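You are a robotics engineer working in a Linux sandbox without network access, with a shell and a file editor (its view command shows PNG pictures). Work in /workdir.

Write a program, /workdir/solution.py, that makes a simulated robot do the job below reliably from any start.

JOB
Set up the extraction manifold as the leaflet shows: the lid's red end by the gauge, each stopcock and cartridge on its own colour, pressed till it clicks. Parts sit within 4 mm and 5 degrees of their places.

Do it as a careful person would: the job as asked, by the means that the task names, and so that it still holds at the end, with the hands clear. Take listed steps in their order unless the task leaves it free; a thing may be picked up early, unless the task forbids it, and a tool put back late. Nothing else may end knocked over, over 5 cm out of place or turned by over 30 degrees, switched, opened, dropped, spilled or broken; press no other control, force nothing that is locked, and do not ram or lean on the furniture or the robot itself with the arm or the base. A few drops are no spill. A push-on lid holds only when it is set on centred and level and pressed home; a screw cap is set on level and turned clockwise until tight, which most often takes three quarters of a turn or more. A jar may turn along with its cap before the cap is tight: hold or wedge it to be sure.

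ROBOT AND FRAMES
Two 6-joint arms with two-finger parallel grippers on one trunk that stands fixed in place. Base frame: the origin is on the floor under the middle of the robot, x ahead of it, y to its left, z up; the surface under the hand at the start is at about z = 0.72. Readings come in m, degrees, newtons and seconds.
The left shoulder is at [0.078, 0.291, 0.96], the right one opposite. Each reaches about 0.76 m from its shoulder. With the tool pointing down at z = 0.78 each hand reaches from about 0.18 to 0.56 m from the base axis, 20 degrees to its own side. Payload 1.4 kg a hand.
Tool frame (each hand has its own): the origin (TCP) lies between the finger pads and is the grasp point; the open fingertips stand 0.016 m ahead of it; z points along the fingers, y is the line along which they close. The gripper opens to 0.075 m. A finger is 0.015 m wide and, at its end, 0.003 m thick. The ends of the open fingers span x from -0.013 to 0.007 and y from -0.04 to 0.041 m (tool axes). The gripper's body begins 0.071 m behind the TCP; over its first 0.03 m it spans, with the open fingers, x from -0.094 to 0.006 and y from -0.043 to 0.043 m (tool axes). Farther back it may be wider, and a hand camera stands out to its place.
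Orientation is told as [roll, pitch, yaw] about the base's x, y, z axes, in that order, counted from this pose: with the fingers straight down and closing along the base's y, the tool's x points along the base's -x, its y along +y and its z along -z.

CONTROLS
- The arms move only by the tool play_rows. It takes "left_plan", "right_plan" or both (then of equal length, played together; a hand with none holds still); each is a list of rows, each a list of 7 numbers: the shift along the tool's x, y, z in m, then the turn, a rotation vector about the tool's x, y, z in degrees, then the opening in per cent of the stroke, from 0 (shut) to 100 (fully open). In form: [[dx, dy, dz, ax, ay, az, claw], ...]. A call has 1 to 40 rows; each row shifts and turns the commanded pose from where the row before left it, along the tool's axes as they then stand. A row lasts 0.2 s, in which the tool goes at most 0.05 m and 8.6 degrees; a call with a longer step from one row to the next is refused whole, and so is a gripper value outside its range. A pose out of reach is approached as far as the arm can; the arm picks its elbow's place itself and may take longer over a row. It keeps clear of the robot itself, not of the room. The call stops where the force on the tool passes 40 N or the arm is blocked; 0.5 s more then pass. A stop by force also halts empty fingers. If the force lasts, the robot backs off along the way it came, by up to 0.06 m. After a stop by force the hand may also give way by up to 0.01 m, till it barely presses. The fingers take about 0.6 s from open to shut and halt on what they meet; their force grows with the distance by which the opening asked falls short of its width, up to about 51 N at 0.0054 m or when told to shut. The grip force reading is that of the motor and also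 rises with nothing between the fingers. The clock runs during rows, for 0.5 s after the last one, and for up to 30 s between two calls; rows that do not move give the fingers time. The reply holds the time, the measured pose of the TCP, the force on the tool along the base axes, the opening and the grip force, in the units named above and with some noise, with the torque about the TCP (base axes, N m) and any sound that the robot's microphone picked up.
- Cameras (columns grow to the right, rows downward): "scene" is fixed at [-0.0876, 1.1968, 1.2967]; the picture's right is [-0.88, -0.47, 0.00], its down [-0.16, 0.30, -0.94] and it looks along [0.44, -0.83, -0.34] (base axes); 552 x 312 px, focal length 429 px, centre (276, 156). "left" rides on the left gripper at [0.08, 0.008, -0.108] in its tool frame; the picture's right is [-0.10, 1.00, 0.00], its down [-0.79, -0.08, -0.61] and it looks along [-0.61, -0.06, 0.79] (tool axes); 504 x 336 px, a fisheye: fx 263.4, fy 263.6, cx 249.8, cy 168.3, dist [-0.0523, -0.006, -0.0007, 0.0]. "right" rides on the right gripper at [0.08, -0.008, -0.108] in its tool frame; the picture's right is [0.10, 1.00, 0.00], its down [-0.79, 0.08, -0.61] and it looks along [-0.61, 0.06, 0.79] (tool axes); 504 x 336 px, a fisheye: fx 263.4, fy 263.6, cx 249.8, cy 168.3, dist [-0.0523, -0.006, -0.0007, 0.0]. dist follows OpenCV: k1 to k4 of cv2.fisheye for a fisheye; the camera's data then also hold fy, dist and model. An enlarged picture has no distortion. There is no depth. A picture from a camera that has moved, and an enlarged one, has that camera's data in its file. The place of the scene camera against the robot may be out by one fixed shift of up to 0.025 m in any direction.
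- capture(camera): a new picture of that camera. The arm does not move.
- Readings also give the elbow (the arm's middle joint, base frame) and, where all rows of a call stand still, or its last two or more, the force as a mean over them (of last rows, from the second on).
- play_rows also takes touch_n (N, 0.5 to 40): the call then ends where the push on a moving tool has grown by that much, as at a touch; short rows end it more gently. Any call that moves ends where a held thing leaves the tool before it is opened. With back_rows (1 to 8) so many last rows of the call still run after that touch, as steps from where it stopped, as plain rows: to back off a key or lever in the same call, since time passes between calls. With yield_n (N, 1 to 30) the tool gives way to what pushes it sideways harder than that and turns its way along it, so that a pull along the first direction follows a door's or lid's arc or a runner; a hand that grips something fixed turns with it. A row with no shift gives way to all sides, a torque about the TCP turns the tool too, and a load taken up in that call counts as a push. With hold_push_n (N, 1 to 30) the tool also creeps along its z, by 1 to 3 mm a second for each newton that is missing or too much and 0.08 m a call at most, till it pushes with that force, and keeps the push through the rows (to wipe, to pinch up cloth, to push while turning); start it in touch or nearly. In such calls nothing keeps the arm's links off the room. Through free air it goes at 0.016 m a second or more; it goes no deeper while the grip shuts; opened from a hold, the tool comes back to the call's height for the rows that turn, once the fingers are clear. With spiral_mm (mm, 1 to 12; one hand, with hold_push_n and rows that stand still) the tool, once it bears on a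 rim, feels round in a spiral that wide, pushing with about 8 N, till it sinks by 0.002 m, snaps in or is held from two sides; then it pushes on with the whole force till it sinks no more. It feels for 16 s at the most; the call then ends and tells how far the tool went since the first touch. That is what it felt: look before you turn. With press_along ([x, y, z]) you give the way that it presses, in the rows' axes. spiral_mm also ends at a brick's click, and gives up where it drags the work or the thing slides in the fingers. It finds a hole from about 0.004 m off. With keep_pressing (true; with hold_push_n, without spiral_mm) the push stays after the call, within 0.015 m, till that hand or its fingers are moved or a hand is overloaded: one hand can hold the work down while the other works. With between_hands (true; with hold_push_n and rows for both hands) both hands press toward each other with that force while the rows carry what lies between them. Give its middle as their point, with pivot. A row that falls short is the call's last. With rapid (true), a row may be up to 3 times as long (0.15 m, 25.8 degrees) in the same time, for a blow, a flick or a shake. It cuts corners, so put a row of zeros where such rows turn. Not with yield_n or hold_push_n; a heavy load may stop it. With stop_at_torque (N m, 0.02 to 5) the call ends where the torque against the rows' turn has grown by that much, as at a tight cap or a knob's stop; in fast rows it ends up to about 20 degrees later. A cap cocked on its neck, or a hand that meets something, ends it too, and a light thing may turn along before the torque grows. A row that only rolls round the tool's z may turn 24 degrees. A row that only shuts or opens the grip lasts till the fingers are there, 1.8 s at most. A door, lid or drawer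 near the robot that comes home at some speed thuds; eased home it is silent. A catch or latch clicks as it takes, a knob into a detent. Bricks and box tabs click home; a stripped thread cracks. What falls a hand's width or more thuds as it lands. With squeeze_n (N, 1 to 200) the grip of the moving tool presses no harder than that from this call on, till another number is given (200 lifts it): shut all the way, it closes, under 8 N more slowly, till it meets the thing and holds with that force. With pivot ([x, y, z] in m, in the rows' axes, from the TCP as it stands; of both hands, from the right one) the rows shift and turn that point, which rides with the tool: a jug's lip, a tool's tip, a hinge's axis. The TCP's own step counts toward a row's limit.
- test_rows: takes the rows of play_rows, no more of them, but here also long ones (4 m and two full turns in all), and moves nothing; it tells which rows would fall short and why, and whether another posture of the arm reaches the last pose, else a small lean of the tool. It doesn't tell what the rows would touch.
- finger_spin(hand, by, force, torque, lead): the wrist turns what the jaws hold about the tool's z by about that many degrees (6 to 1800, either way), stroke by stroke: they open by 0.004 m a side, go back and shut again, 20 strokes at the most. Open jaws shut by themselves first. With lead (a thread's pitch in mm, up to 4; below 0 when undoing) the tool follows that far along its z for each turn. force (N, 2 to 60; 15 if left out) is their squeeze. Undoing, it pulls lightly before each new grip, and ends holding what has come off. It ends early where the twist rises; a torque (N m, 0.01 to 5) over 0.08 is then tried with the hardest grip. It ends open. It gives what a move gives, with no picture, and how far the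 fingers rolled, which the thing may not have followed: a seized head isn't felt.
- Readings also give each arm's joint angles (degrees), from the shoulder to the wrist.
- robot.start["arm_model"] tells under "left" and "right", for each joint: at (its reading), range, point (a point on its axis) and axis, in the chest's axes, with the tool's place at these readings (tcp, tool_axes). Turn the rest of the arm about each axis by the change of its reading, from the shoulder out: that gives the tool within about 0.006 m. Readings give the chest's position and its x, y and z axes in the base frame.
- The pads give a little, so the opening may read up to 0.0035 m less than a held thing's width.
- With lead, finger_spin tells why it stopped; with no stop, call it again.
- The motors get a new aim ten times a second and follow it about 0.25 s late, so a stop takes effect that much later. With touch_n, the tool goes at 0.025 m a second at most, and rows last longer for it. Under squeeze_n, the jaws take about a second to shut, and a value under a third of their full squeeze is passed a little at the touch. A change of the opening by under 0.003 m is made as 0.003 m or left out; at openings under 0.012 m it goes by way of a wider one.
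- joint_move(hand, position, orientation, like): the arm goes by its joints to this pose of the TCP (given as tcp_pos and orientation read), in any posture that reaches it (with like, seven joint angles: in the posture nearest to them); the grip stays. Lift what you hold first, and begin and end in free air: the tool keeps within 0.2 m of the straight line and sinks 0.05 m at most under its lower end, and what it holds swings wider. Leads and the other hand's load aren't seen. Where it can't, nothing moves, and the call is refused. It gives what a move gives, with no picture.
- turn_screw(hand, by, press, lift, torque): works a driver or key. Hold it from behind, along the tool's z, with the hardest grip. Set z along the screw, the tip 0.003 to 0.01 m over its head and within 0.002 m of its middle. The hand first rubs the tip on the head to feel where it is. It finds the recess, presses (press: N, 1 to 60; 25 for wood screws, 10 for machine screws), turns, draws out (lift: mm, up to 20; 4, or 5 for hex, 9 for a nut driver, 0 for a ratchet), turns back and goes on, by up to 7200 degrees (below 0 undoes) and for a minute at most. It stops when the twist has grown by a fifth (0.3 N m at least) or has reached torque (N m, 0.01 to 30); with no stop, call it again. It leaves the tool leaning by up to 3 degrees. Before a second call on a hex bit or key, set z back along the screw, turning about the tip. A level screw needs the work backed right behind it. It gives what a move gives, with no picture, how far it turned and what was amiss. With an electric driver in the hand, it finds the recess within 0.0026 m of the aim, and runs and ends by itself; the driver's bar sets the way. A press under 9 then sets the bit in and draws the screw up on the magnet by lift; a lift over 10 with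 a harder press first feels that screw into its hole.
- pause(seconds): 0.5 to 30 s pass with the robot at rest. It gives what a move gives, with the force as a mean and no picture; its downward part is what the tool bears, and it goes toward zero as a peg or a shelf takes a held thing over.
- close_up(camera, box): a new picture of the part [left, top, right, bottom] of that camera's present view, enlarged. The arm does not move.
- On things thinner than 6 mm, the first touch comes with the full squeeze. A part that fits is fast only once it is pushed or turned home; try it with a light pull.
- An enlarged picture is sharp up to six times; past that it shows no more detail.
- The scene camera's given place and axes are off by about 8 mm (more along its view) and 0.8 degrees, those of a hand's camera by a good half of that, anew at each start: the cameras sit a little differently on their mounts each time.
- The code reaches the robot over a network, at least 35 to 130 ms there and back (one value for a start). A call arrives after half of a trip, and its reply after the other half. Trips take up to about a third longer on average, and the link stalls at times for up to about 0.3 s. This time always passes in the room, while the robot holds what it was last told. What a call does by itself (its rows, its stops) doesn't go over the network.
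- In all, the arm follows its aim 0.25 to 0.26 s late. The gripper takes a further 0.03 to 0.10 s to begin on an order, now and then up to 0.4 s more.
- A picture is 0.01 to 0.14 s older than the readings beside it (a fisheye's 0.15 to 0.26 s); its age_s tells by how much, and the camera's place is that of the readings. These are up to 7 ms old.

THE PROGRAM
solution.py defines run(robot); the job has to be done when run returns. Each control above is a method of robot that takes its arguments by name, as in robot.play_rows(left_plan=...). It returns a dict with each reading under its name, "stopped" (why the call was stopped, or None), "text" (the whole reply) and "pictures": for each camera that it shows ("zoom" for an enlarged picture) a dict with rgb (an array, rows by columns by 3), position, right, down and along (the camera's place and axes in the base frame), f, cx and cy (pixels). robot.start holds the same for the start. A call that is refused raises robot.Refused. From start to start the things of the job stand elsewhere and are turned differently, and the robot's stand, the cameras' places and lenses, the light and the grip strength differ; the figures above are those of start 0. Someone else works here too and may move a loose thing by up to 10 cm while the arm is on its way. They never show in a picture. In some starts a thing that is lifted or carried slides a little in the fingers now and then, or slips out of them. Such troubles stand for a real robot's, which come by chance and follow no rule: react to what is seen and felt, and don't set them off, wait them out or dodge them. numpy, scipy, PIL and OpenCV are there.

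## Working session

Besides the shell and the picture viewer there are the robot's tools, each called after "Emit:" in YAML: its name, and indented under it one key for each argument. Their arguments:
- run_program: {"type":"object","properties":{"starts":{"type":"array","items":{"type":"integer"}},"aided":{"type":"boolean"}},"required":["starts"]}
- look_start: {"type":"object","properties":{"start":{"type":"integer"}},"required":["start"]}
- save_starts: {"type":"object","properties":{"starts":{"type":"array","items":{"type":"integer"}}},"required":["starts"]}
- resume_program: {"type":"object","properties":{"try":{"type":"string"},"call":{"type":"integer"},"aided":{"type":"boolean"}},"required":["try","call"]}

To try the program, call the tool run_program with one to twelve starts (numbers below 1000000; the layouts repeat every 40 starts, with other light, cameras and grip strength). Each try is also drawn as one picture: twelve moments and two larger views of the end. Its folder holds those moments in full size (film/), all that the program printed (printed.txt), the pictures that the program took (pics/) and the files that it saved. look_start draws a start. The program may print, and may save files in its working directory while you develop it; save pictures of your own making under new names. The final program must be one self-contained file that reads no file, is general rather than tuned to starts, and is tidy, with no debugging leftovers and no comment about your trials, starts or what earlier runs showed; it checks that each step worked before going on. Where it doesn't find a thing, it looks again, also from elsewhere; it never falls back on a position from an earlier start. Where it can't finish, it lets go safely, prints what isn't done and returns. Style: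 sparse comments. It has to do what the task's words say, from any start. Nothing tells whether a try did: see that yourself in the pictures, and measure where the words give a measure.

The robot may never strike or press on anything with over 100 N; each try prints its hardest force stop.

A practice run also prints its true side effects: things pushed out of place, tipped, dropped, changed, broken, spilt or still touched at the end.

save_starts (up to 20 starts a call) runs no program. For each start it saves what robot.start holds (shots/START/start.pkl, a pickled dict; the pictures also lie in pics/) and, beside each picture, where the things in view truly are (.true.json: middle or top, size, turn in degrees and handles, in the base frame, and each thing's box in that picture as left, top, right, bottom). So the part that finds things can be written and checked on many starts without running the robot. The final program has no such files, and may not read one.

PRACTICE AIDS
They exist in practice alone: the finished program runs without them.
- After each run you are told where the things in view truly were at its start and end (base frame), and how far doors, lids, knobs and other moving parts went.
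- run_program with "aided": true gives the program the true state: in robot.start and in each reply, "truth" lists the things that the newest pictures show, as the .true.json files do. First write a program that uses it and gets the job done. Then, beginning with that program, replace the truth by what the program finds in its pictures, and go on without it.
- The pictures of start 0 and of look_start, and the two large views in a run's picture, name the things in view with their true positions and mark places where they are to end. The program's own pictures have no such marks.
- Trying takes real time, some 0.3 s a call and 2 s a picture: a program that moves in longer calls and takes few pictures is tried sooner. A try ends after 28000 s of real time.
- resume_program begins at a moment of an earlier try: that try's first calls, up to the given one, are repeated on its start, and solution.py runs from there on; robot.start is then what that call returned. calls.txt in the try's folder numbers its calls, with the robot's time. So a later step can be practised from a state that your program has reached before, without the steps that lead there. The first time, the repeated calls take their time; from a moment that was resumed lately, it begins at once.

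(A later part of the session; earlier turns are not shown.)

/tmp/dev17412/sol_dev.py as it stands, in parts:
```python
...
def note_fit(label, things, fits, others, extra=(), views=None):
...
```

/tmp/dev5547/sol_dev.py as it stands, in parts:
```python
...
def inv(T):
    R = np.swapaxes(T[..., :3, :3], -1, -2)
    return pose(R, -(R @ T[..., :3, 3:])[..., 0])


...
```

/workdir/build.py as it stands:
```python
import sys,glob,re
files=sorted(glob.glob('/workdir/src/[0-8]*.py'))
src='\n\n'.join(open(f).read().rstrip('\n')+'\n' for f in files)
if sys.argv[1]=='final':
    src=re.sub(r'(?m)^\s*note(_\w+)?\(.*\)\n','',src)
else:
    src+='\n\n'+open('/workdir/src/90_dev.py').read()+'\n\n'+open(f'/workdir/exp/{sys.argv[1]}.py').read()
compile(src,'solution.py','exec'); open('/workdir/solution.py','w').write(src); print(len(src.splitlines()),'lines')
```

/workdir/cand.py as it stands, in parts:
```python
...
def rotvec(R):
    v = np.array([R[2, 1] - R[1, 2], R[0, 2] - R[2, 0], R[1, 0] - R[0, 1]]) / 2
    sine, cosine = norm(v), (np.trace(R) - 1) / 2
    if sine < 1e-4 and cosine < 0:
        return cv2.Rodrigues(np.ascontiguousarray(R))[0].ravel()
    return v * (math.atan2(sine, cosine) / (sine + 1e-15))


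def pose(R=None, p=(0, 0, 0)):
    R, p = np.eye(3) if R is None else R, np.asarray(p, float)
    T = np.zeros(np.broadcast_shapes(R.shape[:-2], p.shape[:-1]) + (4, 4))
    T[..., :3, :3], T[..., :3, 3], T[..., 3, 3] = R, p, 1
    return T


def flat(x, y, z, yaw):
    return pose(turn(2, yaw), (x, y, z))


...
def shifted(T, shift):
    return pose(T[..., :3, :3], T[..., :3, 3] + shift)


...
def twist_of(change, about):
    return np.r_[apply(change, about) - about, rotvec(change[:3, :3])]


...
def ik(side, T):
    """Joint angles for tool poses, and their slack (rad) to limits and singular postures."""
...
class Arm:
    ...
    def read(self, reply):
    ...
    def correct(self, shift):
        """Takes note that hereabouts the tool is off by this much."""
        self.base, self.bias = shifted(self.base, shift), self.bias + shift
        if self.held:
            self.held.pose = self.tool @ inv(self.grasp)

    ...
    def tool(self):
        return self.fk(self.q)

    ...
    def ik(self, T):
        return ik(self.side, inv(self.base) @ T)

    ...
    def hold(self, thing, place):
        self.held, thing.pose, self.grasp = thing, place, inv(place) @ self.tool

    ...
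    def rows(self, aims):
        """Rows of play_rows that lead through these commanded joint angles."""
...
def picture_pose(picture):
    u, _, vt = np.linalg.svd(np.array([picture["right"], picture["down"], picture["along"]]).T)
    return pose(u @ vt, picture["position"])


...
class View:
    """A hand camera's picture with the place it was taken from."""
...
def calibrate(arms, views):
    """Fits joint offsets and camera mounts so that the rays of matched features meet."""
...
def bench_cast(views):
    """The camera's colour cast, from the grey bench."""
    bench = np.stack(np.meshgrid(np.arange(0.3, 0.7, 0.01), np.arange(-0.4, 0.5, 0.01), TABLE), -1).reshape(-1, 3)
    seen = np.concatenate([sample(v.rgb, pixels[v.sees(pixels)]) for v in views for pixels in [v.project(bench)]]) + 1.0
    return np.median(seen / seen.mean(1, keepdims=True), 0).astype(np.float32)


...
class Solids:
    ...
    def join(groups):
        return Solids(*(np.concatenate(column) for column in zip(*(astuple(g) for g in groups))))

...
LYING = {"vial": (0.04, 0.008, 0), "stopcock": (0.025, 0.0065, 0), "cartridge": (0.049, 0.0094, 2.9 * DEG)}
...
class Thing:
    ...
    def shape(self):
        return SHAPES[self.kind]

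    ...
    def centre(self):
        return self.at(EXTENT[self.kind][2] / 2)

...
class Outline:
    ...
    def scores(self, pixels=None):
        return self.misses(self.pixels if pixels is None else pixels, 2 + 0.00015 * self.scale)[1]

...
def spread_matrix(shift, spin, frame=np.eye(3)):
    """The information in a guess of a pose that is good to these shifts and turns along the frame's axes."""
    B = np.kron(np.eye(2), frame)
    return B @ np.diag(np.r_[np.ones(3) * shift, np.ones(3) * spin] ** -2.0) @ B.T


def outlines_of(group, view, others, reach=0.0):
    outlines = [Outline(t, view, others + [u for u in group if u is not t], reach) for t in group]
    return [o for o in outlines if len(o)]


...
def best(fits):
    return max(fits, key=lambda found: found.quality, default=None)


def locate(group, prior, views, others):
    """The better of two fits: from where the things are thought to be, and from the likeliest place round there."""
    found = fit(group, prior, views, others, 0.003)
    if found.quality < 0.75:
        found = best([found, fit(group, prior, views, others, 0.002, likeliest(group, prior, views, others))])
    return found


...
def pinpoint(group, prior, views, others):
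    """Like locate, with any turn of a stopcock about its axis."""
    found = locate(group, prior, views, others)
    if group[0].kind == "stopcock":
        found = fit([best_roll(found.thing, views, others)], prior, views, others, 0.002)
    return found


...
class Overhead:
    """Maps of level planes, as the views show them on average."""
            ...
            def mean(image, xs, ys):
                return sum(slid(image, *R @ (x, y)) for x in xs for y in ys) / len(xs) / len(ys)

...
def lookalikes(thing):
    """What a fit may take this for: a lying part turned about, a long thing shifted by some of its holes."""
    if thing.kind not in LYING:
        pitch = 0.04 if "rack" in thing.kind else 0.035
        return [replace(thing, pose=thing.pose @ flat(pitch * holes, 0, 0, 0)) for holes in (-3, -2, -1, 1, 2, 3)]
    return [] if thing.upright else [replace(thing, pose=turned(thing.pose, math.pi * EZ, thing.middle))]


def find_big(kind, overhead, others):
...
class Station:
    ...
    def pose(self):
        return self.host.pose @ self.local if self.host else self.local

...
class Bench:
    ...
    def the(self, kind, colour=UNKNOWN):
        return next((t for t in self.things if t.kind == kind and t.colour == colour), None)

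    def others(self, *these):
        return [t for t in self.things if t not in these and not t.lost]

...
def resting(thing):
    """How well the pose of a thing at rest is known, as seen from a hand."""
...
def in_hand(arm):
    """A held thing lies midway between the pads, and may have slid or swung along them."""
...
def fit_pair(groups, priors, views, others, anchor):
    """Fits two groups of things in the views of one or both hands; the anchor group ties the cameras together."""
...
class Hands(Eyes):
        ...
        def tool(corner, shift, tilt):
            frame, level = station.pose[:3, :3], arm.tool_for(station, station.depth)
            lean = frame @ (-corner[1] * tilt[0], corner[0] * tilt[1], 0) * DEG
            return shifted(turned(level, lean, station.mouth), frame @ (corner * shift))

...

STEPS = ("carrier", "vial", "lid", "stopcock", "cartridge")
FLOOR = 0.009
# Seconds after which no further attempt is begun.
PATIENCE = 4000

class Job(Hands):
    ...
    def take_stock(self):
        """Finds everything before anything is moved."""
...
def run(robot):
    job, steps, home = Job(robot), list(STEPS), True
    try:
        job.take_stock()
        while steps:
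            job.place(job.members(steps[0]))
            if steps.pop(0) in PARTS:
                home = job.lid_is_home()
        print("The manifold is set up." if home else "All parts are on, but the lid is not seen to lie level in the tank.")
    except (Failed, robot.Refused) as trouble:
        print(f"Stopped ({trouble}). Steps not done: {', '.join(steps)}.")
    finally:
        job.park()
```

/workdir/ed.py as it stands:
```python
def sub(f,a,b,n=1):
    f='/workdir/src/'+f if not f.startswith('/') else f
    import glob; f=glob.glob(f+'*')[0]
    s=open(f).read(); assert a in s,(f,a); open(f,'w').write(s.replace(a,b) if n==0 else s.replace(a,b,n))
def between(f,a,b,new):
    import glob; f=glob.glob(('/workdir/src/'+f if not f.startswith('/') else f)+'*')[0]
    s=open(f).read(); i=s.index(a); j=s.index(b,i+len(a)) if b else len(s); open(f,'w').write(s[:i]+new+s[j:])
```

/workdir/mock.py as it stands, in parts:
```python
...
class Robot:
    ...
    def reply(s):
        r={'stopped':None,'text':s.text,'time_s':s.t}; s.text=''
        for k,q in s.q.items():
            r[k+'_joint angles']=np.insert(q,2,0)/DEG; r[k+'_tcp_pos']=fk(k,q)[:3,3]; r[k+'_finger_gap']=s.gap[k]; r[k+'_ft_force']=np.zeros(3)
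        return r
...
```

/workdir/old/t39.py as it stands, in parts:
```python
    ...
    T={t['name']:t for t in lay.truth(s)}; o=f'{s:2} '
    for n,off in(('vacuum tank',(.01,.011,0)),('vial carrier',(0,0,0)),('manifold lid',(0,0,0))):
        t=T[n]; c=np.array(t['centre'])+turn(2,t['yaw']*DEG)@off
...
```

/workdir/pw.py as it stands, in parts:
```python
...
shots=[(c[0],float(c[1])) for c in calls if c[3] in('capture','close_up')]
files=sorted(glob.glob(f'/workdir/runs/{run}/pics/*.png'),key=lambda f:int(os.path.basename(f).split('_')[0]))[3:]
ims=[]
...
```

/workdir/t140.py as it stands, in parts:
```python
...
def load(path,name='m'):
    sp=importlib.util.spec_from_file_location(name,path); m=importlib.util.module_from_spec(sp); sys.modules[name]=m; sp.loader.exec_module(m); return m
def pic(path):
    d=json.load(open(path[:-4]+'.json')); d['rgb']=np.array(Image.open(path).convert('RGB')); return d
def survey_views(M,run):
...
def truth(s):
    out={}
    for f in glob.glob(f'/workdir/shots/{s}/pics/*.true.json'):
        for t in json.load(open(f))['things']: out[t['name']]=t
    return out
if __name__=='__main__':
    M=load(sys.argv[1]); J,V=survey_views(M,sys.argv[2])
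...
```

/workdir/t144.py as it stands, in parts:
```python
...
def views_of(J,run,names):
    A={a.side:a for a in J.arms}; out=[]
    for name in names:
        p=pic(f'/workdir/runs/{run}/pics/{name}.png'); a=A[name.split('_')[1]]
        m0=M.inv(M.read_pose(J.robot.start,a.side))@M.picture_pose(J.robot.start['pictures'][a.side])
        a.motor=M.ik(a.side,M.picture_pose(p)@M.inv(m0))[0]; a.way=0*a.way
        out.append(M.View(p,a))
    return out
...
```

View /workdir/v/a.png

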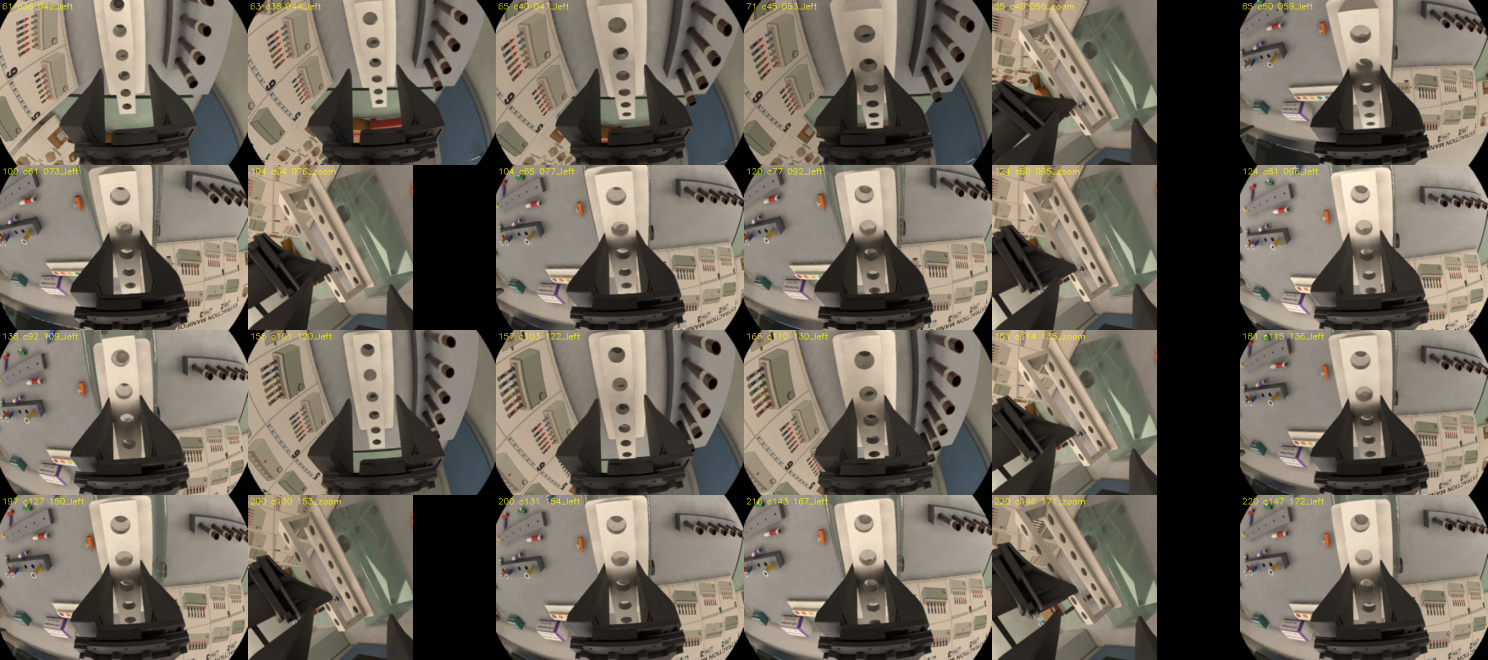

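```bash
cd /workdir && sed -n 1,156p src/90_dev.py | grep -n "def " ; cat > t145.py <<'E'
import sys,cv2
from t140 import *
M=load('cand.py'); run='035_start349'
start=pickle.load(open('shots/349/start.pkl','rb'))
J=M.Job(types.SimpleNamespace(start=start,Refused=RuntimeError))
th,cal=pickle.load(open('s349.pkl','rb'))
m0={a.side:a.mount for a in J.arms}; A={a.side:a for a in J.arms}
for a,c in zip(J.arms,cal): a.offset,a.mount,a.base,a.cast=c
J.things=[M.Thing(k,p,c) for k,p,c in th]
def view(name,side,gap):
    p=pic(f'/workdir/runs/{run}/pics/{name}.png'); a=A[side]
    a.motor=M.ik(side,M.picture_pose(p)@M.inv(m0[side]))[0]; a.way=0*a.way; a.gap=gap
    return p
def draw(v,things,others,s):
    im=cv2.resize(v.rgb,None,fx=s,fy=s,interpolation=cv2.INTER_CUBIC)
    for t,col in things:
        for o in M.outlines_of([t],v,[u for u,_ in things if u is not t],0.002):
            for p,sc in zip(o.pixels,o.scores()): cv2.circle(im,tuple(((p+.5)*s).astype(int).tolist()),2 if sc>0.3 else 1,col,-1)
    return im
if __name__=='__main__':
    L,R=A['left'],A['right']; car,tank=J.the('carrier'),J.the('tank'); rows=[]
    view('047_left','left',0.04); view('053_left','left',0.032)
    # grasp from the picture just before closing
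    v=J.view(view('047_left','left',0.045),L); f=M.locate([car],M.resting(car),[v],[]); print('spot',f.quality)
    v=J.view(view('053_left','left',0.032),L)
    g=f.thing; best=None
    for dz in np.arange(0.02,0.045,0.005):
        h=M.Thing('carrier',M.shifted(g.pose,dz*M.EZ)); L.held=h
        f=M.locate([h],M.spread_matrix(0.006,0.06),[v],[]); 
        if not best or f.quality>best.quality: best=f
    print('hold',best.quality); L.hold(car,best.thing.pose)
    for z,l in (('058_zoom','059_left'),('076_zoom','077_left'),('095_zoom','096_left')):
        pz=view(z,'right',0.075); pl=view(l,'left',0.032); L.correct(0)
        vs=[J.view(pz,R),J.view(pl,L)]
        groups=[[car],[tank]]; pri=[M.in_hand(L),M.resting(tank)]
        fits=M.fit_pair(groups,pri,vs,J.others(car,tank),0)
        print(z,[(round(f.quality,2),f.count,[round(float(s.mean()),2) if len(s) else None for s in f.scores]) for f in fits])
        rel=M.inv(fits[1].thing.pose)@fits[0].thing.pose
        print('  rel',np.round(1000*rel[:3,3],1),np.round(M.rotvec(rel[:3,:3])/M.DEG,1),'tank change',np.round(M.twist_of(fits[1].change,tank.centre)*np.repeat((1000,1/M.DEG),3),1))
        T=[(fits[0].thing,(255,0,255)),(fits[1].thing,(0,255,255))]
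        a=draw(fits[0].views[0],T,[],600/vs[0].rgb.shape[0]); b=draw(fits[0].views[1],T,[],600/336)
        rows.append(np.hstack([a,b]))
    Image.fromarray(np.vstack(rows[:2])).save('v/a.png')
E
python3 t145.py
```

```text
6:def note(*a):
12:def tilt_of(grasp):
16:def note_aims(arm, aims):
20:def note_nudge(arm, miss, change):
24:def note_leg(leg):
28:def note_reply(r, plans):
44:def overlay(view, things, others):
52:def plain(t):
56:def note_fit(label, things, fits, others, extra=(), views=None):
73:def note_search(thing, found, views, others):
77:def note_lid(label, job, lid, station):
89:    def __init__(self, robot):
92:    def __getattr__(self, name):
93:        def call(**k):
102:def note_checkpoint(job, label):
113:def restore(robot, path=None):
136:def start_number():
141:def dev_run(robot, steps):
spot 0.7359701681512147
hold 0.6684576221481883
058_zoom [(np.float64(0.52), 830, [0.47, 0.73]), (np.float64(0.58), 159, [0.51, 0.86])]
  rel [ 65.5   4.9 139.1] [  -4.2    1.4 -179.8] tank change [ 0.6 -0.1 -0.2 -0.2 -0.1  0. ]
076_zoom [(np.float64(0.54), 822, [0.46, 0.8]), (np.float64(0.51), 200, [0.35, 0.84])]
  rel [ 73.4   0.2 130.3] [   0.5    0.6 -179.7] tank change [ 0.3 -0.2  0.1 -0.2  0.  -0. ]
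095_zoom [(np.float64(0.53), 839, [0.46, 0.77]), (np.float64(0.47), 173, [0.44, 0.61])]
  rel [ 72.1   1.9 136.4] [ -2.9  -0.2 180. ] tank change [-0.5 -0.1 -0.4 -0.2 -0.1 -0. ]
```

View /workdir/v/a.png

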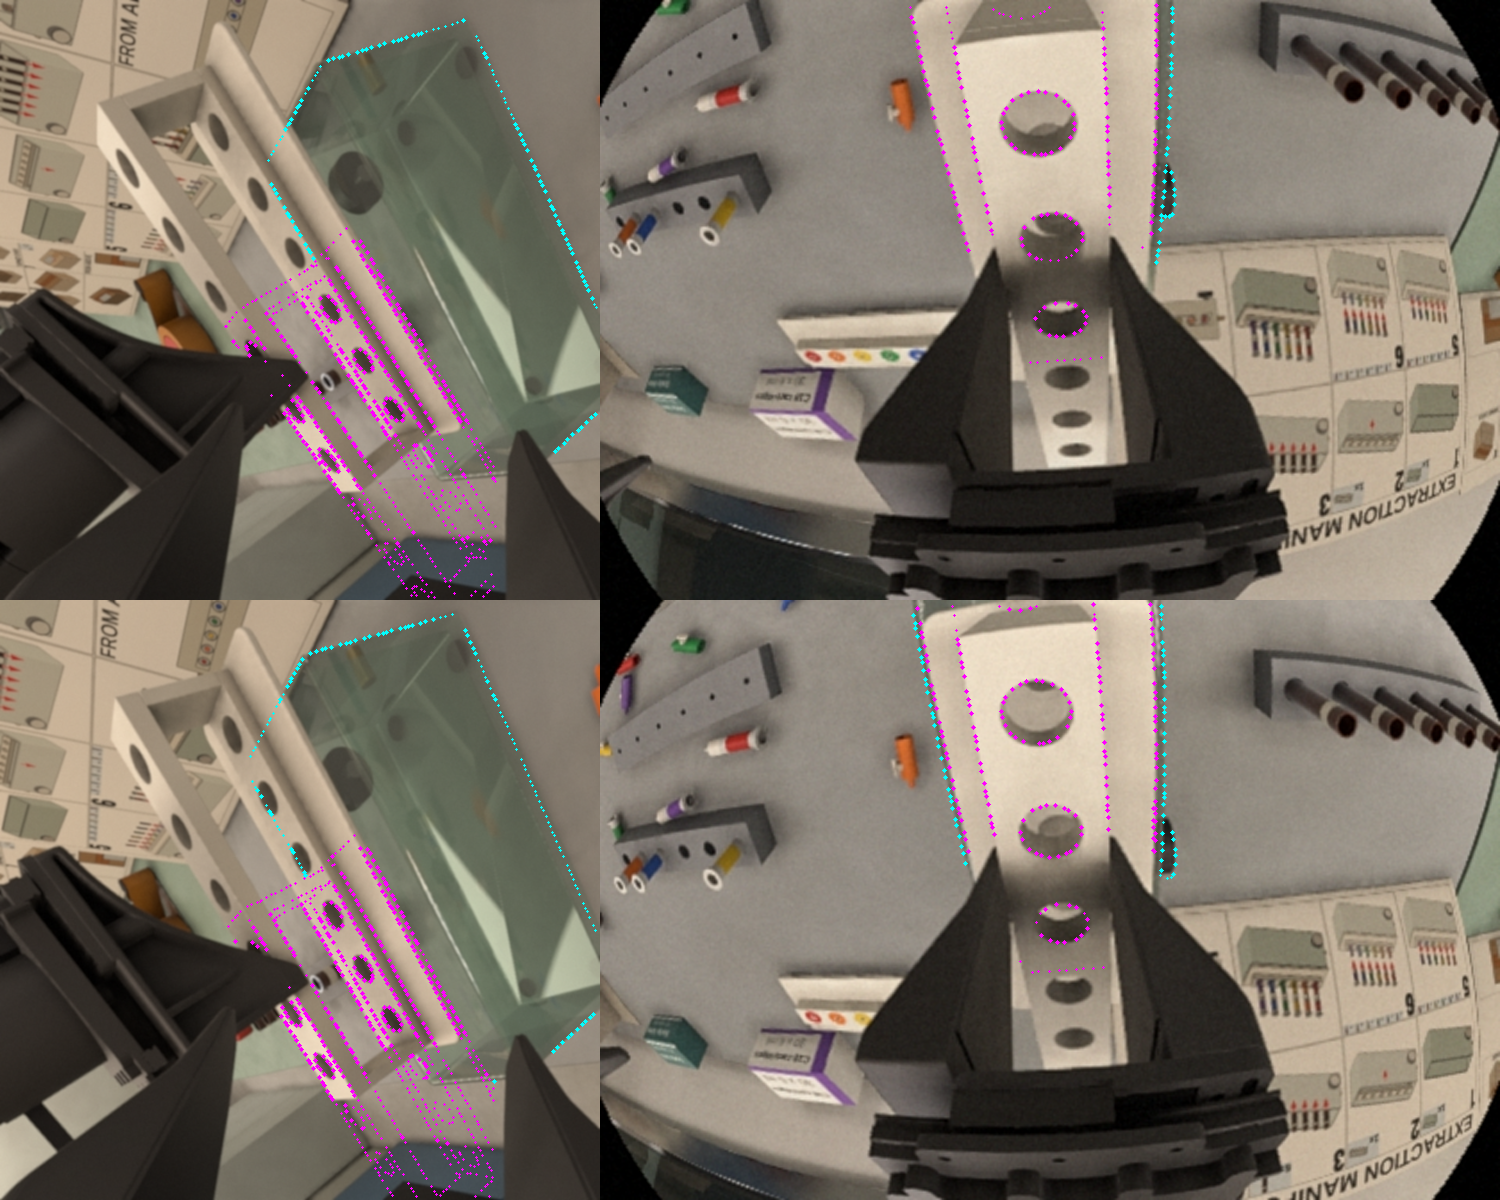

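```bash
cd /workdir && grep -l "the tank is not where" runs/0[23]*/printed.txt | tr '\n' ' '; echo; grep -c "carrier did not go in" runs/0[3]*/printed.txt | grep -v ":0" | tr '\n' ' '; echo; cat > t146.py <<'E'
from t145 import *
L=A['left']; car=J.the('carrier')
import os
fs=sorted(glob.glob(f'runs/{run}/pics/0[34]*_left.png')); print([os.path.basename(f) for f in fs])
for name in ('040_left','042_left','044_left','047_left'):
    try: v=J.view(view(name,'left',0.045),L)
    except FileNotFoundError: continue
    out=[]
    for k in range(-4,5):
        g=M.replace(car,pose=car.pose@M.flat(0.035*k,0,0,0)); f=M.locate([g],M.resting(g),[v],J.others(car))
        out.append(f"{k}:{f.quality:.2f},{f.count},{sum((s-0.4).sum() for s in f.scores):.0f}")
    print(name,np.round(L.tool[:3,3],3),'  '.join(out))
E
python3 t146.py
```

```text
['033_left.png', '036_left.png', '040_left.png', '042_left.png', '044_left.png', '047_left.png']
040_left [0.509 0.394 0.834] -4:0.22,81,-13  -3:0.44,174,9  -2:0.51,228,28  -1:0.55,264,42  0:0.56,289,50  1:0.58,297,57  2:0.74,287,101  3:0.55,240,38  4:0.44,188,10
042_left [0.502 0.482 0.835] -4:0.00,0,0  -3:0.07,56,-18  -2:0.53,89,14  -1:0.76,142,55  0:0.77,209,81  1:0.75,270,98  2:0.75,299,109  3:0.78,300,119  4:0.62,329,74
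044_left [0.51  0.458 0.84 ] -4:0.00,0,0  -3:0.28,43,-4  -2:0.64,83,23  -1:0.71,140,47  0:0.73,194,67  1:0.74,237,84  2:0.77,270,104  3:0.80,296,122  4:0.63,301,73
047_left [0.508 0.462 0.808] -4:0.00,0,0  -3:0.40,43,2  -2:0.60,94,21  -1:0.67,151,44  0:0.74,201,71  1:0.78,228,91  2:0.80,226,94  3:0.79,246,100  4:0.57,253,46
```

```bash
cd /workdir && cat > t147.py <<'E'
import sys
from t140 import *
M=load('cand.py')
for run in sys.argv[1:]:
    J,V=survey_views(M,run); m0={a.side:a.mount for a in J.arms}; A={a.side:a for a in J.arms}
    M.calibrate(J.arms,V)
    for a in J.arms: a.cast=M.bench_cast([v for v in V if v.arm is a])
    tr=truth(int(run.split('start')[1])).get('vial carrier'); c=np.array(tr['centre'][:2])
    car=M.find_big('carrier',M.Overhead(V,(c-0.2,c+0.2)),[]).thing
    files=sorted(glob.glob(f'/workdir/runs/{run}/pics/*.png'),key=lambda f:int(os.path.basename(f).split('_')[0]))[23:26]
    for f in files:
        side=f.split('_')[-1][:-4]
        if side=='zoom': continue
        p=pic(f); a=A[side]; a.motor=M.ik(side,M.picture_pose(p)@M.inv(m0[side]))[0]; a.way=0*a.way; a.gap=0.045
        v=M.View(p,a); out=[]
        for k in (-2,-1,0,1,2):
            g=M.replace(car,pose=car.pose@M.flat(0.035*k,0,0,0)); r=M.locate([g],M.resting(g),[v],[])
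            out.append((r.quality,sum((s-0.4).sum() for s in r.scores)))
        print(run,os.path.basename(f),' '.join(f"{q:.2f},{s:4.0f}" for q,s in out),' lead %.0f'%(out[2][1]-max(s for k,(q,s) in enumerate(out) if k!=2)),flush=True)
E
(python3 t147.py 035_start{142,84,80,81,83,87,90,91,141,348,72} > l1.txt 2>&1 &) ; python3 t147.py 034_start{59,60,63,64,65,66,67,70,71,199,82} > l2.txt 2>&1; sleep 3; cat l1.txt l2.txt
```

```text
035_start142 042_left.png 0.68,  54 0.74,  79 0.76,  94 0.67,  74 0.49,  29  lead 15
035_start142 045_left.png 0.73,  71 0.77,  87 0.78,  91 0.71,  72 0.51,  28  lead 5
035_start142 055_left.png 0.77,  53 0.81,  65 0.87,  88 0.70,  60 0.59,  39  lead 23
035_start84 040_left.png 0.64,  50 0.70,  74 0.76,  98 0.67,  81 0.49,  32  lead 18
035_start84 042_left.png 0.70,  76 0.75, 100 0.79, 118 0.73, 101 0.56,  50  lead 17
035_start84 052_left.png 0.27, -27 0.34, -14 0.32, -24 0.27, -37 0.26, -38  lead -10
035_start80 040_left.png 0.68,  50 0.75,  76 0.82, 102 0.72,  86 0.52,  39  lead 16
035_start80 042_left.png 0.72,  64 0.76,  85 0.83, 106 0.76,  97 0.56,  47  lead 9
035_start80 052_left.png 0.31, -18 0.30, -20 0.29, -30 0.25, -33 0.23, -45  lead -12
035_start81 042_left.png 0.71,  78 0.75, 103 0.80, 132 0.76, 120 0.62,  72  lead 12
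035_start81 045_left.png 0.76,  93 0.76, 104 0.77, 113 0.74, 103 0.60,  62  lead 9
035_start81 059_left.png 0.50,  30 0.47,  22 0.47,  23 0.28, -30 0.35, -12  lead -7
035_start83 042_left.png 0.74,  82 0.76,  98 0.82, 123 0.70,  87 0.54,  43  lead 25
035_start83 045_left.png 0.78,  79 0.80,  93 0.87, 127 0.61,  61 0.50,  29  lead 34
035_start83 054_left.png 0.25, -25 0.24, -33 0.26, -31 0.28, -27 0.28, -28  lead -6
035_start87 040_left.png 0.78,  85 0.81, 110 0.85, 135 0.76, 115 0.64,  76  lead 20
035_start87 042_left.png 0.69,  78 0.72,  96 0.76, 113 0.71,  97 0.58,  57  lead 16
035_start87 051_left.png 0.33, -16 0.38,  -5 0.31, -24 0.29, -32 0.22, -52  lead -19
035_start90 040_left.png 0.22, -29 0.23, -35 0.26, -33 0.23, -44 0.22, -56  lead -4
035_start90 043_left.png 0.15, -61 0.18, -60 0.22, -50 0.26, -39 0.28, -30  lead -20
035_start90 046_left.png 0.24, -43 0.31, -26 0.38,  -5 0.44,  18 0.52,  47  lead -52
035_start91 040_left.png 0.76,  57 0.80,  70 0.85,  90 0.68,  58 0.48,  22  lead 20
035_start91 042_left.png 0.80,  68 0.82,  79 0.90, 101 0.68,  60 0.49,  24  lead 23
035_start91 052_left.png 0.19, -33 0.20, -39 0.20, -41 0.31, -17 0.23, -39  lead -24
035_start141 040_left.png 0.77, 104 0.79, 126 0.82, 148 0.67, 111 0.66,  84  lead 22
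035_start141 042_left.png 0.74, 111 0.76, 130 0.77, 138 0.66, 103 0.60,  65  lead 8
035_start141 053_left.png 0.30, -28 0.28, -39 0.27, -45 0.29, -41 0.28, -33  lead -17
035_start348 044_left.png 0.72,  53 0.76,  67 0.80,  93 0.70,  66 0.59,  47  lead 26
035_start348 046_left.png 0.82,  70 0.83,  78 0.90, 104 0.66,  55 0.47,  22  lead 25
035_start348 055_left.png 0.25, -22 0.27, -22 0.30, -17 0.36,  -5 0.27, -27  lead -11
035_start72 041_left.png 0.70,  62 0.72,  75 0.79, 101 0.70,  84 0.54,  46  lead 17
035_start72 043_left.png 0.76,  73 0.79,  89 0.84, 107 0.68,  69 0.48,  24  lead 19
035_start72 053_left.png 0.25, -26 0.25, -31 0.27, -29 0.24, -38 0.26, -35  lead -3
034_start59 041_left.png 0.75,  97 0.79, 122 0.78, 129 0.69, 111 0.63,  74  lead 7
034_start59 044_left.png 0.77, 126 0.79, 147 0.80, 154 0.68, 116 0.62,  72  lead 7
034_start59 052_left.png 0.43,  10 0.43,  12 0.38,  -4 0.37, -10 0.30, -27  lead -16
034_start60 042_left.png 0.70,  58 0.73,  72 0.79,  95 0.72,  84 0.63,  61  lead 10
034_start60 044_left.png 0.79, 101 0.80, 111 0.84, 135 0.74, 111 0.57,  58  lead 24
034_start60 058_left.png 0.27, -26 0.34, -13 0.34, -12 0.32, -23 0.29, -29  lead 1
034_start63 042_left.png 0.61,  66 0.67, 100 0.82, 128 0.79, 108 0.80,  96  lead 20
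034_start63 044_left.png 0.58,  45 0.64,  78 0.84, 111 0.83, 111 0.81,  98  lead -0
034_start63 052_left.png 0.38,  -3 0.36, -13 0.39,   1 0.39,  -1 0.38,  -3  lead 2
034_start64 042_left.png 0.57,  50 0.73,  90 0.83, 105 0.75,  75 0.69,  50  lead 15
034_start64 044_left.png 0.50,  31 0.70,  79 0.80,  97 0.74,  78 0.69,  58  lead 17
034_start64 053_left.png 0.30, -27 0.38,  -4 0.39,   1 0.36,  -7 0.35,  -7  lead 5
034_start65 041_left.png 0.82, 111 0.86, 130 0.86, 135 0.70, 106 0.65,  67  lead 4
034_start65 044_left.png 0.81, 126 0.81, 139 0.83, 145 0.66, 104 0.59,  56  lead 6
034_start65 052_left.png 0.39,  -1 0.38,  -3 0.39,  -1 0.39,  -0 0.30, -25  lead -1
034_start66 042_left.png 0.63,  81 0.75, 124 0.80, 136 0.76, 108 0.73,  86  lead 12
034_start66 044_left.png 0.61,  69 0.72, 115 0.77, 126 0.75, 116 0.72,  95  lead 10
034_start66 055_left.png 0.27, -38 0.34, -16 0.35, -12 0.36,  -7 0.33, -13  lead -4
034_start67 041_left.png 0.72,  67 0.75,  89 0.80, 111 0.71,  94 0.57,  52  lead 17
034_start67 044_left.png 0.72,  70 0.74,  83 0.79,  97 0.71,  77 0.53,  36  lead 14
034_start67 052_left.png 0.31, -17 0.30, -23 0.36, -10 0.34, -13 0.30, -27  lead 3
034_start70 041_left.png 0.78,  65 0.80,  82 0.87, 108 0.72,  81 0.57,  49  lead 26
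034_start70 044_left.png 0.75,  69 0.79,  84 0.84, 105 0.72,  79 0.49,  28  lead 21
034_start70 053_left.png 0.34, -11 0.31, -21 0.25, -29 0.28, -27 0.22, -46  lead -19
034_start71 041_left.png 0.75,  65 0.79,  82 0.84, 106 0.68,  71 0.49,  27  lead 24
034_start71 044_left.png 0.77,  75 0.79,  88 0.83, 112 0.65,  62 0.50,  28  lead 24
034_start71 054_left.png 0.26, -28 0.30, -22 0.39,  -2 0.36,  -8 0.37,  -7  lead 5
034_start199 042_left.png 0.49,  23 0.67,  60 0.85,  98 0.80,  81 0.77,  66  lead 17
034_start199 044_left.png 0.45,  15 0.55,  38 0.91, 122 0.78,  87 0.77,  76  lead 35
034_start199 054_left.png 0.20, -53 0.32, -18 0.21, -45 0.23, -37 0.24, -30  lead -27
034_start82 041_left.png 0.69,  68 0.72,  89 0.78, 117 0.70, 101 0.59,  66  lead 16
034_start82 044_left.png 0.68,  72 0.71,  90 0.75, 108 0.69,  92 0.57,  53  lead 17
034_start82 054_left.png 0.30, -18 0.28, -27 0.31, -22 0.30, -24 0.20, -52  lead -4
```

```bash
cd /workdir && cat > e146.py <<'E'
from ed import sub, between
between('72','''        found = pinpoint([thing], resting(thing), views, self.others(thing))
        if found.quality < 0.65:''','''        note_fit("spot"''','''        found = unmistaken(thing, views, self.others(thing))
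''')
sub('72','''def trusted(found):''','''def unmistaken(thing, views, others):
    """The fit of a resting thing, or that of a lookalike where it suits the views better."""
    found, small = pinpoint([thing], resting(thing), views, others), thing.kind in LYING
    if found.quality > 0.65 and thing.kind != "carrier":
        return found
    rivals = [pinpoint([guess], resting(guess), views, others) for guess in lookalikes(thing if small else found.thing)]
    if thing.kind == "carrier":
        return max([found, *rivals], key=lambda one: one.support + 4 * (one is found))
    return best([rival for rival in rivals if rival.quality > found.quality + (0 if small else 0.12)]) or found


def trusted(found):''')
sub('40','''        return sum(s.sum() for s in self.scores) / (self.count + 5)
''','''        return sum(s.sum() for s in self.scores) / (self.count + 5)

    @property
    def support(self):
        """Unlike the quality, this grows with how much of the picture the fit accounts for."""
        return sum((s - 0.4).sum() for s in self.scores)
''')
E
PYTHONPATH=/workdir python3 e146.py && python3 build.py final && cp solution.py cand.py && python3 lint.py; cat t51.py | head -40; diff final_035.py cand.py
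```

```text
3036 lines
unused def run
attrs never read set()
longest line 134 over 140: 0
['"""Takes note that hereabouts the tool is off by this much."""', 'trials = np.tile(leaders, (count // 6, 1)) + shrink * DRAWS[:count]', 'changes = motion(trials @ spread.T, group[0].centre)', 'score = sum(o.agreement(changes, blur) for o in outlines) / (sum(map(len, outlines)) + 30) - 0.004 * norm(trials) ** 2', 'leaders = trials[np.argsort(-score)[:6]]', '"""Takes note of parts that have come to lie beside this one."""', 'print("The manifold is set up." if home else "All parts are on, but the lid is not seen to lie level in the tank.")', 'print(f"Stopped ({trouble}). Steps not done: {\', \'.join(steps)}.")']
from mock import *
for s in map(int,sys.argv[1:]):
    J=job_for(s); out=[]; t0=time.process_time()
    def nt(*a):
        n=len(out)
        if a[0]=='==': out.append(' |'+''.join(w[0] for w in str(a[1]).split()))
        if a[0]=='leg': out.append(f" {a[1][0]}{a[2]:.0f}t{a[4]:.0f}")
        if a[0]=='seat' and a[1]>5: out.append(f" SEAT{a[1]:.0f}")
        if a[0]=='press' and a[1]==7: out.append(f"P{a[2]:.0f}")
        if a[0]=='shoved': out.append(f" SHOVE({a[1]}){a[3]*1000:.0f}")
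        if a[0]=='STUCK': out.append("?")
        if a[0]=='TROUBLE' and out.count(f" [{a[1]}]")<2: out.append(f" [{a[1]}]")
    M.note=nt
    try:
        for k in STEPS: J.place(J.members(k))
        out.append(f" home {J.lid_is_home()}")
        J.park()
    except Failed as e: out.append(f" FAILED {e}")
    print(s,f"t{J.robot.t:.0f} pics{J.robot.pics} cpu{time.process_time()-t0:.0f}",''.join(out)[:900],flush=True)
988a989,993
>     def middle(self):
>         """The middle of a part's colour."""
>         return self.at(LYING[self.kind][0]) if self.kind in LYING else self.centre
> 
>     @property
1108a1114,1118
>     @property
>     def support(self):
>         """Unlike the quality, this grows with how much of the picture the fit accounts for."""
>         return sum((s - 0.4).sum() for s in self.scores)
> 
1325a1336,1343
> def lookalikes(thing):
>     """What a fit may take this for: a lying part turned about, a long thing shifted by some of its holes."""
>     if thing.kind not in LYING:
>         pitch = 0.04 if "rack" in thing.kind else 0.035
>         return [replace(thing, pose=thing.pose @ flat(pitch * holes, 0, 0, 0)) for holes in (-3, -2, -1, 1, 2, 3)]
>     return [] if thing.upright else [replace(thing, pose=turned(thing.pose, math.pi * EZ, thing.middle))]
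> 
> 
1330a1349,1350
>     if found and kind not in ("tank", "lid"):
>         found = best(filter(None, [found, best_fit(lookalikes(found.thing), overhead.views, others, 0.004, 6)]))
2068c2088
<             feet += [part.at(LYING[part.kind][0]) - LYING[part.kind][1] * EZ] * 2
---
>             feet += [part.middle - LYING[part.kind][1] * EZ] * 2
2084c2104
<         x, y, _ = thing.at(LYING[thing.kind][0])
---
>         x, y, _ = thing.middle
2094a2115,2116
> # What a part may come to lie on: how high, and how well it must fit to be believed.
> SHELVES = {"lid": (0.015, 0.55), "stopcock rack": (0.018, 0.35), "cartridge rack": (0.032, 0.35)}
2137,2141c2159,2167
< def lookalikes(thing):
<     """What a fit may take this for: a lying part turned about, a long thing shifted by some of its holes."""
<     if thing.kind not in LYING:
<         return [replace(thing, pose=thing.pose @ flat(0.035 * holes, 0, 0, 0)) for holes in (-3, -2, -1, 1, 2, 3)]
<     return [] if thing.upright else [replace(thing, pose=turned(thing.pose, math.pi * EZ, thing.at(LYING[thing.kind][0])))]
---
> def unmistaken(thing, views, others):
>     """The fit of a resting thing, or that of a lookalike where it suits the views better."""
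>     found, small = pinpoint([thing], resting(thing), views, others), thing.kind in LYING
>     if found.quality > 0.65 and thing.kind != "carrier":
>         return found
>     rivals = [pinpoint([guess], resting(guess), views, others) for guess in lookalikes(thing if small else found.thing)]
>     if thing.kind == "carrier":
>         return max([found, *rivals], key=lambda one: one.support + 4 * (one is found))
>     return best([rival for rival in rivals if rival.quality > found.quality + (0 if small else 0.12)]) or found
2266,2270c2292
<         found = pinpoint([thing], resting(thing), views, self.others(thing))
<         if found.quality < 0.65:
<             guesses, margin = (lookalikes(thing), 0) if thing.kind in LYING else (lookalikes(found.thing), 0.12)
<             rivals = [pinpoint([guess], resting(guess), views, self.others(thing)) for guess in guesses]
<             found = best([rival for rival in rivals if rival.quality > found.quality + margin]) or found
---
>         found = unmistaken(thing, views, self.others(thing))
2412,2413c2434,2438
<             for floor, least in [(TABLE, 0)] + [(lid.at(0.015)[2], 0.55) for lid in near("lid")]:
<                 fits += [f for f in find_lying([thing.kind], thing.colour, overhead(floor), others) if f.quality > least]
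---
>             fits = find_lying([thing.kind], thing.colour, overhead(), others)
>             for shelf in sum(map(near, SHELVES), []):
>                 height, least = SHELVES[shelf.kind]
>                 fits += [f for f in find_lying([thing.kind], thing.colour, overhead(shelf.at(height)[2]), others)
>                          if f.quality > least and Space([shelf.hull]).clearance(f.thing.centre[None, None], np.zeros(1))[0] < 0.012]
2417c2442
<         return best([f for f in fits if f and all(norm(t.centre - f.thing.centre) > 0.01 for t in others)])
---
>         return best([f for f in fits if f and all(norm(t.middle - f.thing.middle) > 0.01 for t in others)])
2822c2847,2848
<             self.things.append(Thing(kind, flat(0.45, 0, TABLE, 0), colour, lost=True))
---
>             rack = self.the(kind + " rack")
>             self.things.append(Thing(kind, rack.pose if rack else flat(0.45, 0, TABLE, 0), colour, lost=True))
2830a2857
>         """Finds everything before anything is moved."""
2836a2864,2866
>         for kind, colour in product(PARTS, range(6)):
>             with suppress(Failed, self.robot.Refused):
>                 self.catch_up(self.need(kind, colour), [])
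```

```bash
cd /workdir && sed -n 1,200p mock.py | head -120
```

```text
# kinematic stand-in for the robot: checks logic and planning only
from dev import *
import sol_dev as M
class Robot:
    class Refused(Exception): pass
    def __init__(s,job):
        s.job=job; s.T={a.side:a.aim_pose.copy() for a in job.arms}; s.t=0; s.pics=0; s.calls=0; s.gap={k:.075 for k in SIDES}; s.text=''
        s.q={a.side:a.motor.copy() for a in job.arms}; s.rng=np.random.default_rng(0)
    def reply(s):
        r={'stopped':None,'text':s.text,'time_s':s.t}; s.text=''
        for k,q in s.q.items():
            r[k+'_joint angles']=np.insert(q,2,0)/DEG; r[k+'_tcp_pos']=fk(k,q)[:3,3]; r[k+'_finger_gap']=s.gap[k]; r[k+'_ft_force']=np.zeros(3)
        return r
    def play_rows(s,left_plan=None,right_plan=None,**k):
        for a,p in zip(s.job.arms,(left_plan,right_plan)):
            if p:
                assert len(p)<=40
                for r in p:
                    assert norm(r[:3])<=.05 and norm(r[3:6])<=8.6
                    s.T[a.side]=s.T[a.side]@pose(rot(np.array(r[3:6])*DEG),r[:3])
                    aim=ik(a.side,s.T[a.side])[0]; q=s.q[a.side]
                    aim=aim-(a.weight*a.jacobian(q,a.tip)[2]/STIFFNESS if a.weight else 0)
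                    F=DRAG+DRAG_PER_NM*abs(gravity_torque(a.side,q))
                    s.q[a.side]=np.where(abs(aim-q)>F+.02*DEG,aim-np.sign(aim-q)*(F-s.rng.random(6)*SCATTER[0]),q)
                    q=s.q[a.side]; low=lambda:apply(a.fk(q+a.wind(q,a.way)),TIP_CORNERS)[:,2].min()-TABLE+.0005
                    if low()<0: q[1]-=low()/a.jacobian(q,PADS)[2,1]
                if abs(ik(a.side,s.T[a.side])[0]-a.aim).max()>.01 and len(p)<40: M.note('TROUBLE',f'DESYNC {a.side} {(a.aim/DEG).round()} {(ik(a.side,s.T[a.side])[0]/DEG).round()}')
                s.gap[a.side]=p[-1][6]*.00075 or a.width; n=len(p)
        s.t+=.2*n+.6; s.calls+=1; return s.reply()
def job_for(s,quiet=True):
    B=bench(s); J=Job.__new__(Job); J.__dict__.update(B.__dict__)
    for a,q in zip(J.arms,(SURVEY[-1],SURVEY[0])): a.motor=q.copy(); a.aim=q.copy(); a.aim_pose=fk(a.side,q); a.gap=.075; a.adrift=False
    R=J.robot=Robot(J)
    for a in J.arms: a.robot=R
    class V:
        def __init__(v,arm): v.arm=arm; v.pose=np.eye(4)
        def moved(v,c): return v
    def zoom(arm,*a): R.pics+=1; return V(arm)
    J.zoom=zoom; J.spot_neighbours=lambda *a:None
    M.fit_all=lambda groups,priors,views,*a,**k: [Fit(replace(g[0]),np.eye(4),[np.ones(100)],views) for g in groups]; M.best_roll=lambda t,*a:t
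    M.note_lid=M.note_fit=M.note_checkpoint=M.note_nudge=lambda *a:None
    M.note_reply=lambda r,p:M.DEV.update(t=r['time_s'])
    def search(thing,holes=()): thing.lost=False; M.note('SEARCH')
    J.search=search
    def press(arm,goal,push,at,rows=3,keen=1):
        if push[2]<-13: R.text='snap'
        return PRESS(arm,goal,0*push,at,rows,keen)
    J.shoved=[]; M.miscoloured=lambda *a:False
    M.Arm.press=press
    M.Arm.urge=lambda arm,way,length,most: URGE(arm,way,0.006,most)*0
    if quiet: M.note=lambda *a:None
    return J
PRESS=Arm.press; URGE=Arm.urge
if __name__=='__main__':
    J=job_for(int(sys.argv[1]),False)
    [J.place(J.members(k)[3:4] or J.members(k)) for k in STEPS]; print(J.robot.pics,J.robot.calls,time.process_time())
```

```bash
cd /workdir && (python3 t51.py 1 > l1.txt 2>&1 &); python3 t144.py > l2.txt 2>&1; sleep 12; cat l1.txt l2.txt
```

```text
1 t1128 pics175 cpu39  |c l3t10 |v l0t-0 |v l0t-0 |v l0t-0 |v l0t15 |v l0t15 |v l0t30 |l? |l? |l? SHOVE(lid)80 r6t50 l0t-0 |rs r8t90 l0t30 |os l10t-180 r5t90 l0t30 |ys r5t70 l0t30 |gs l5t70 l0t30 |bs l5t70 l0t30 |ps r5t70 l0t30 |rc l3t-50 |oc l5t-60 |yc r16t120 l6t-60 |gc r6t70 |bc l3t-60 |pc l1t-42 home True
  floor 0.72 [(np.float64(0.45), 29, [0.411, -0.165, 0.727]), (np.float64(0.42), 55, [0.333, -0.184, 0.727])]
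  floor 0.736 [(np.float64(0.58), 94, [0.335, -0.175, 0.743]), (np.float64(0.3), 88, [0.407, -0.172, 0.742])]
  floor 0.752 [(np.float64(0.25), 93, [0.337, -0.176, 0.758]), (np.float64(0.23), 95, [0.408, -0.162, 0.759])]
035_start84 purple stopcock (np.float64(0.58), array([ 0.335, -0.175,  0.743]), np.False_) 2.6
  easiest 1.6295400765184889 0.6002485480498332 241
  floor 0.72 [(np.float64(0.19), 29, [0.369, 0.161, 0.726])]
  floor 0.738 [(np.float64(0.56), 91, [0.363, 0.152, 0.744])]
  floor 0.752 [(np.float64(0.21), 105, [0.359, 0.156, 0.758])]
035_start142 red stopcock (np.float64(0.56), array([0.363, 0.152, 0.744]), np.False_) 1.7
  easiest 2.0823234983311325 0.48173106810285704 179
  floor 0.72 [(np.float64(0.72), 53, [0.48, 0.108, 0.729]), (np.float64(0.17), 62, [0.352, 0.168, 0.729])]
  floor 0.735 [(np.float64(0.24), 139, [0.368, 0.147, 0.744]), (np.float64(0.43), 72, [0.481, 0.112, 0.743])]
  floor 0.738 [(np.float64(0.25), 146, [0.348, 0.163, 0.746]), (np.float64(0.46), 74, [0.481, 0.113, 0.746])]
  floor 0.752 [(np.float64(0.4), 85, [0.482, 0.117, 0.761]), (np.float64(0.16), 155, [0.371, 0.148, 0.76])]
035_start142 red cartridge (np.float64(0.72), array([0.48 , 0.108, 0.729]), np.False_) 0.9
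  easiest 5.0221166802155945 1.5421166802155941 16
```

```bash
cd /workdir && python3 - <<'E'
s=open('cand.py').read()
s=s.replace('STEPS = ("carrier", "vial", "lid", "stopcock", "cartridge")','STEPS = ("carrier",)').replace('PATIENCE = 4000','PATIENCE = 200')
s=s.replace('''        job.take_stock()
''','''        job.take_stock()
        print(job.arms[0].reply["time_s"], [(str(t), t.centre.round(3).tolist(), t.lost) for t in job.things if t.kind == "stopcock rack" or t.lost or str(t) in ("red stopcock", "red cartridge", "green cartridge", "blue stopcock")])
''').replace('print("The manifold is set up." if home','print("Carrier step done (short test)." if home')
open('solution.py','w').write(s)
E
```

```text
(no output)
```

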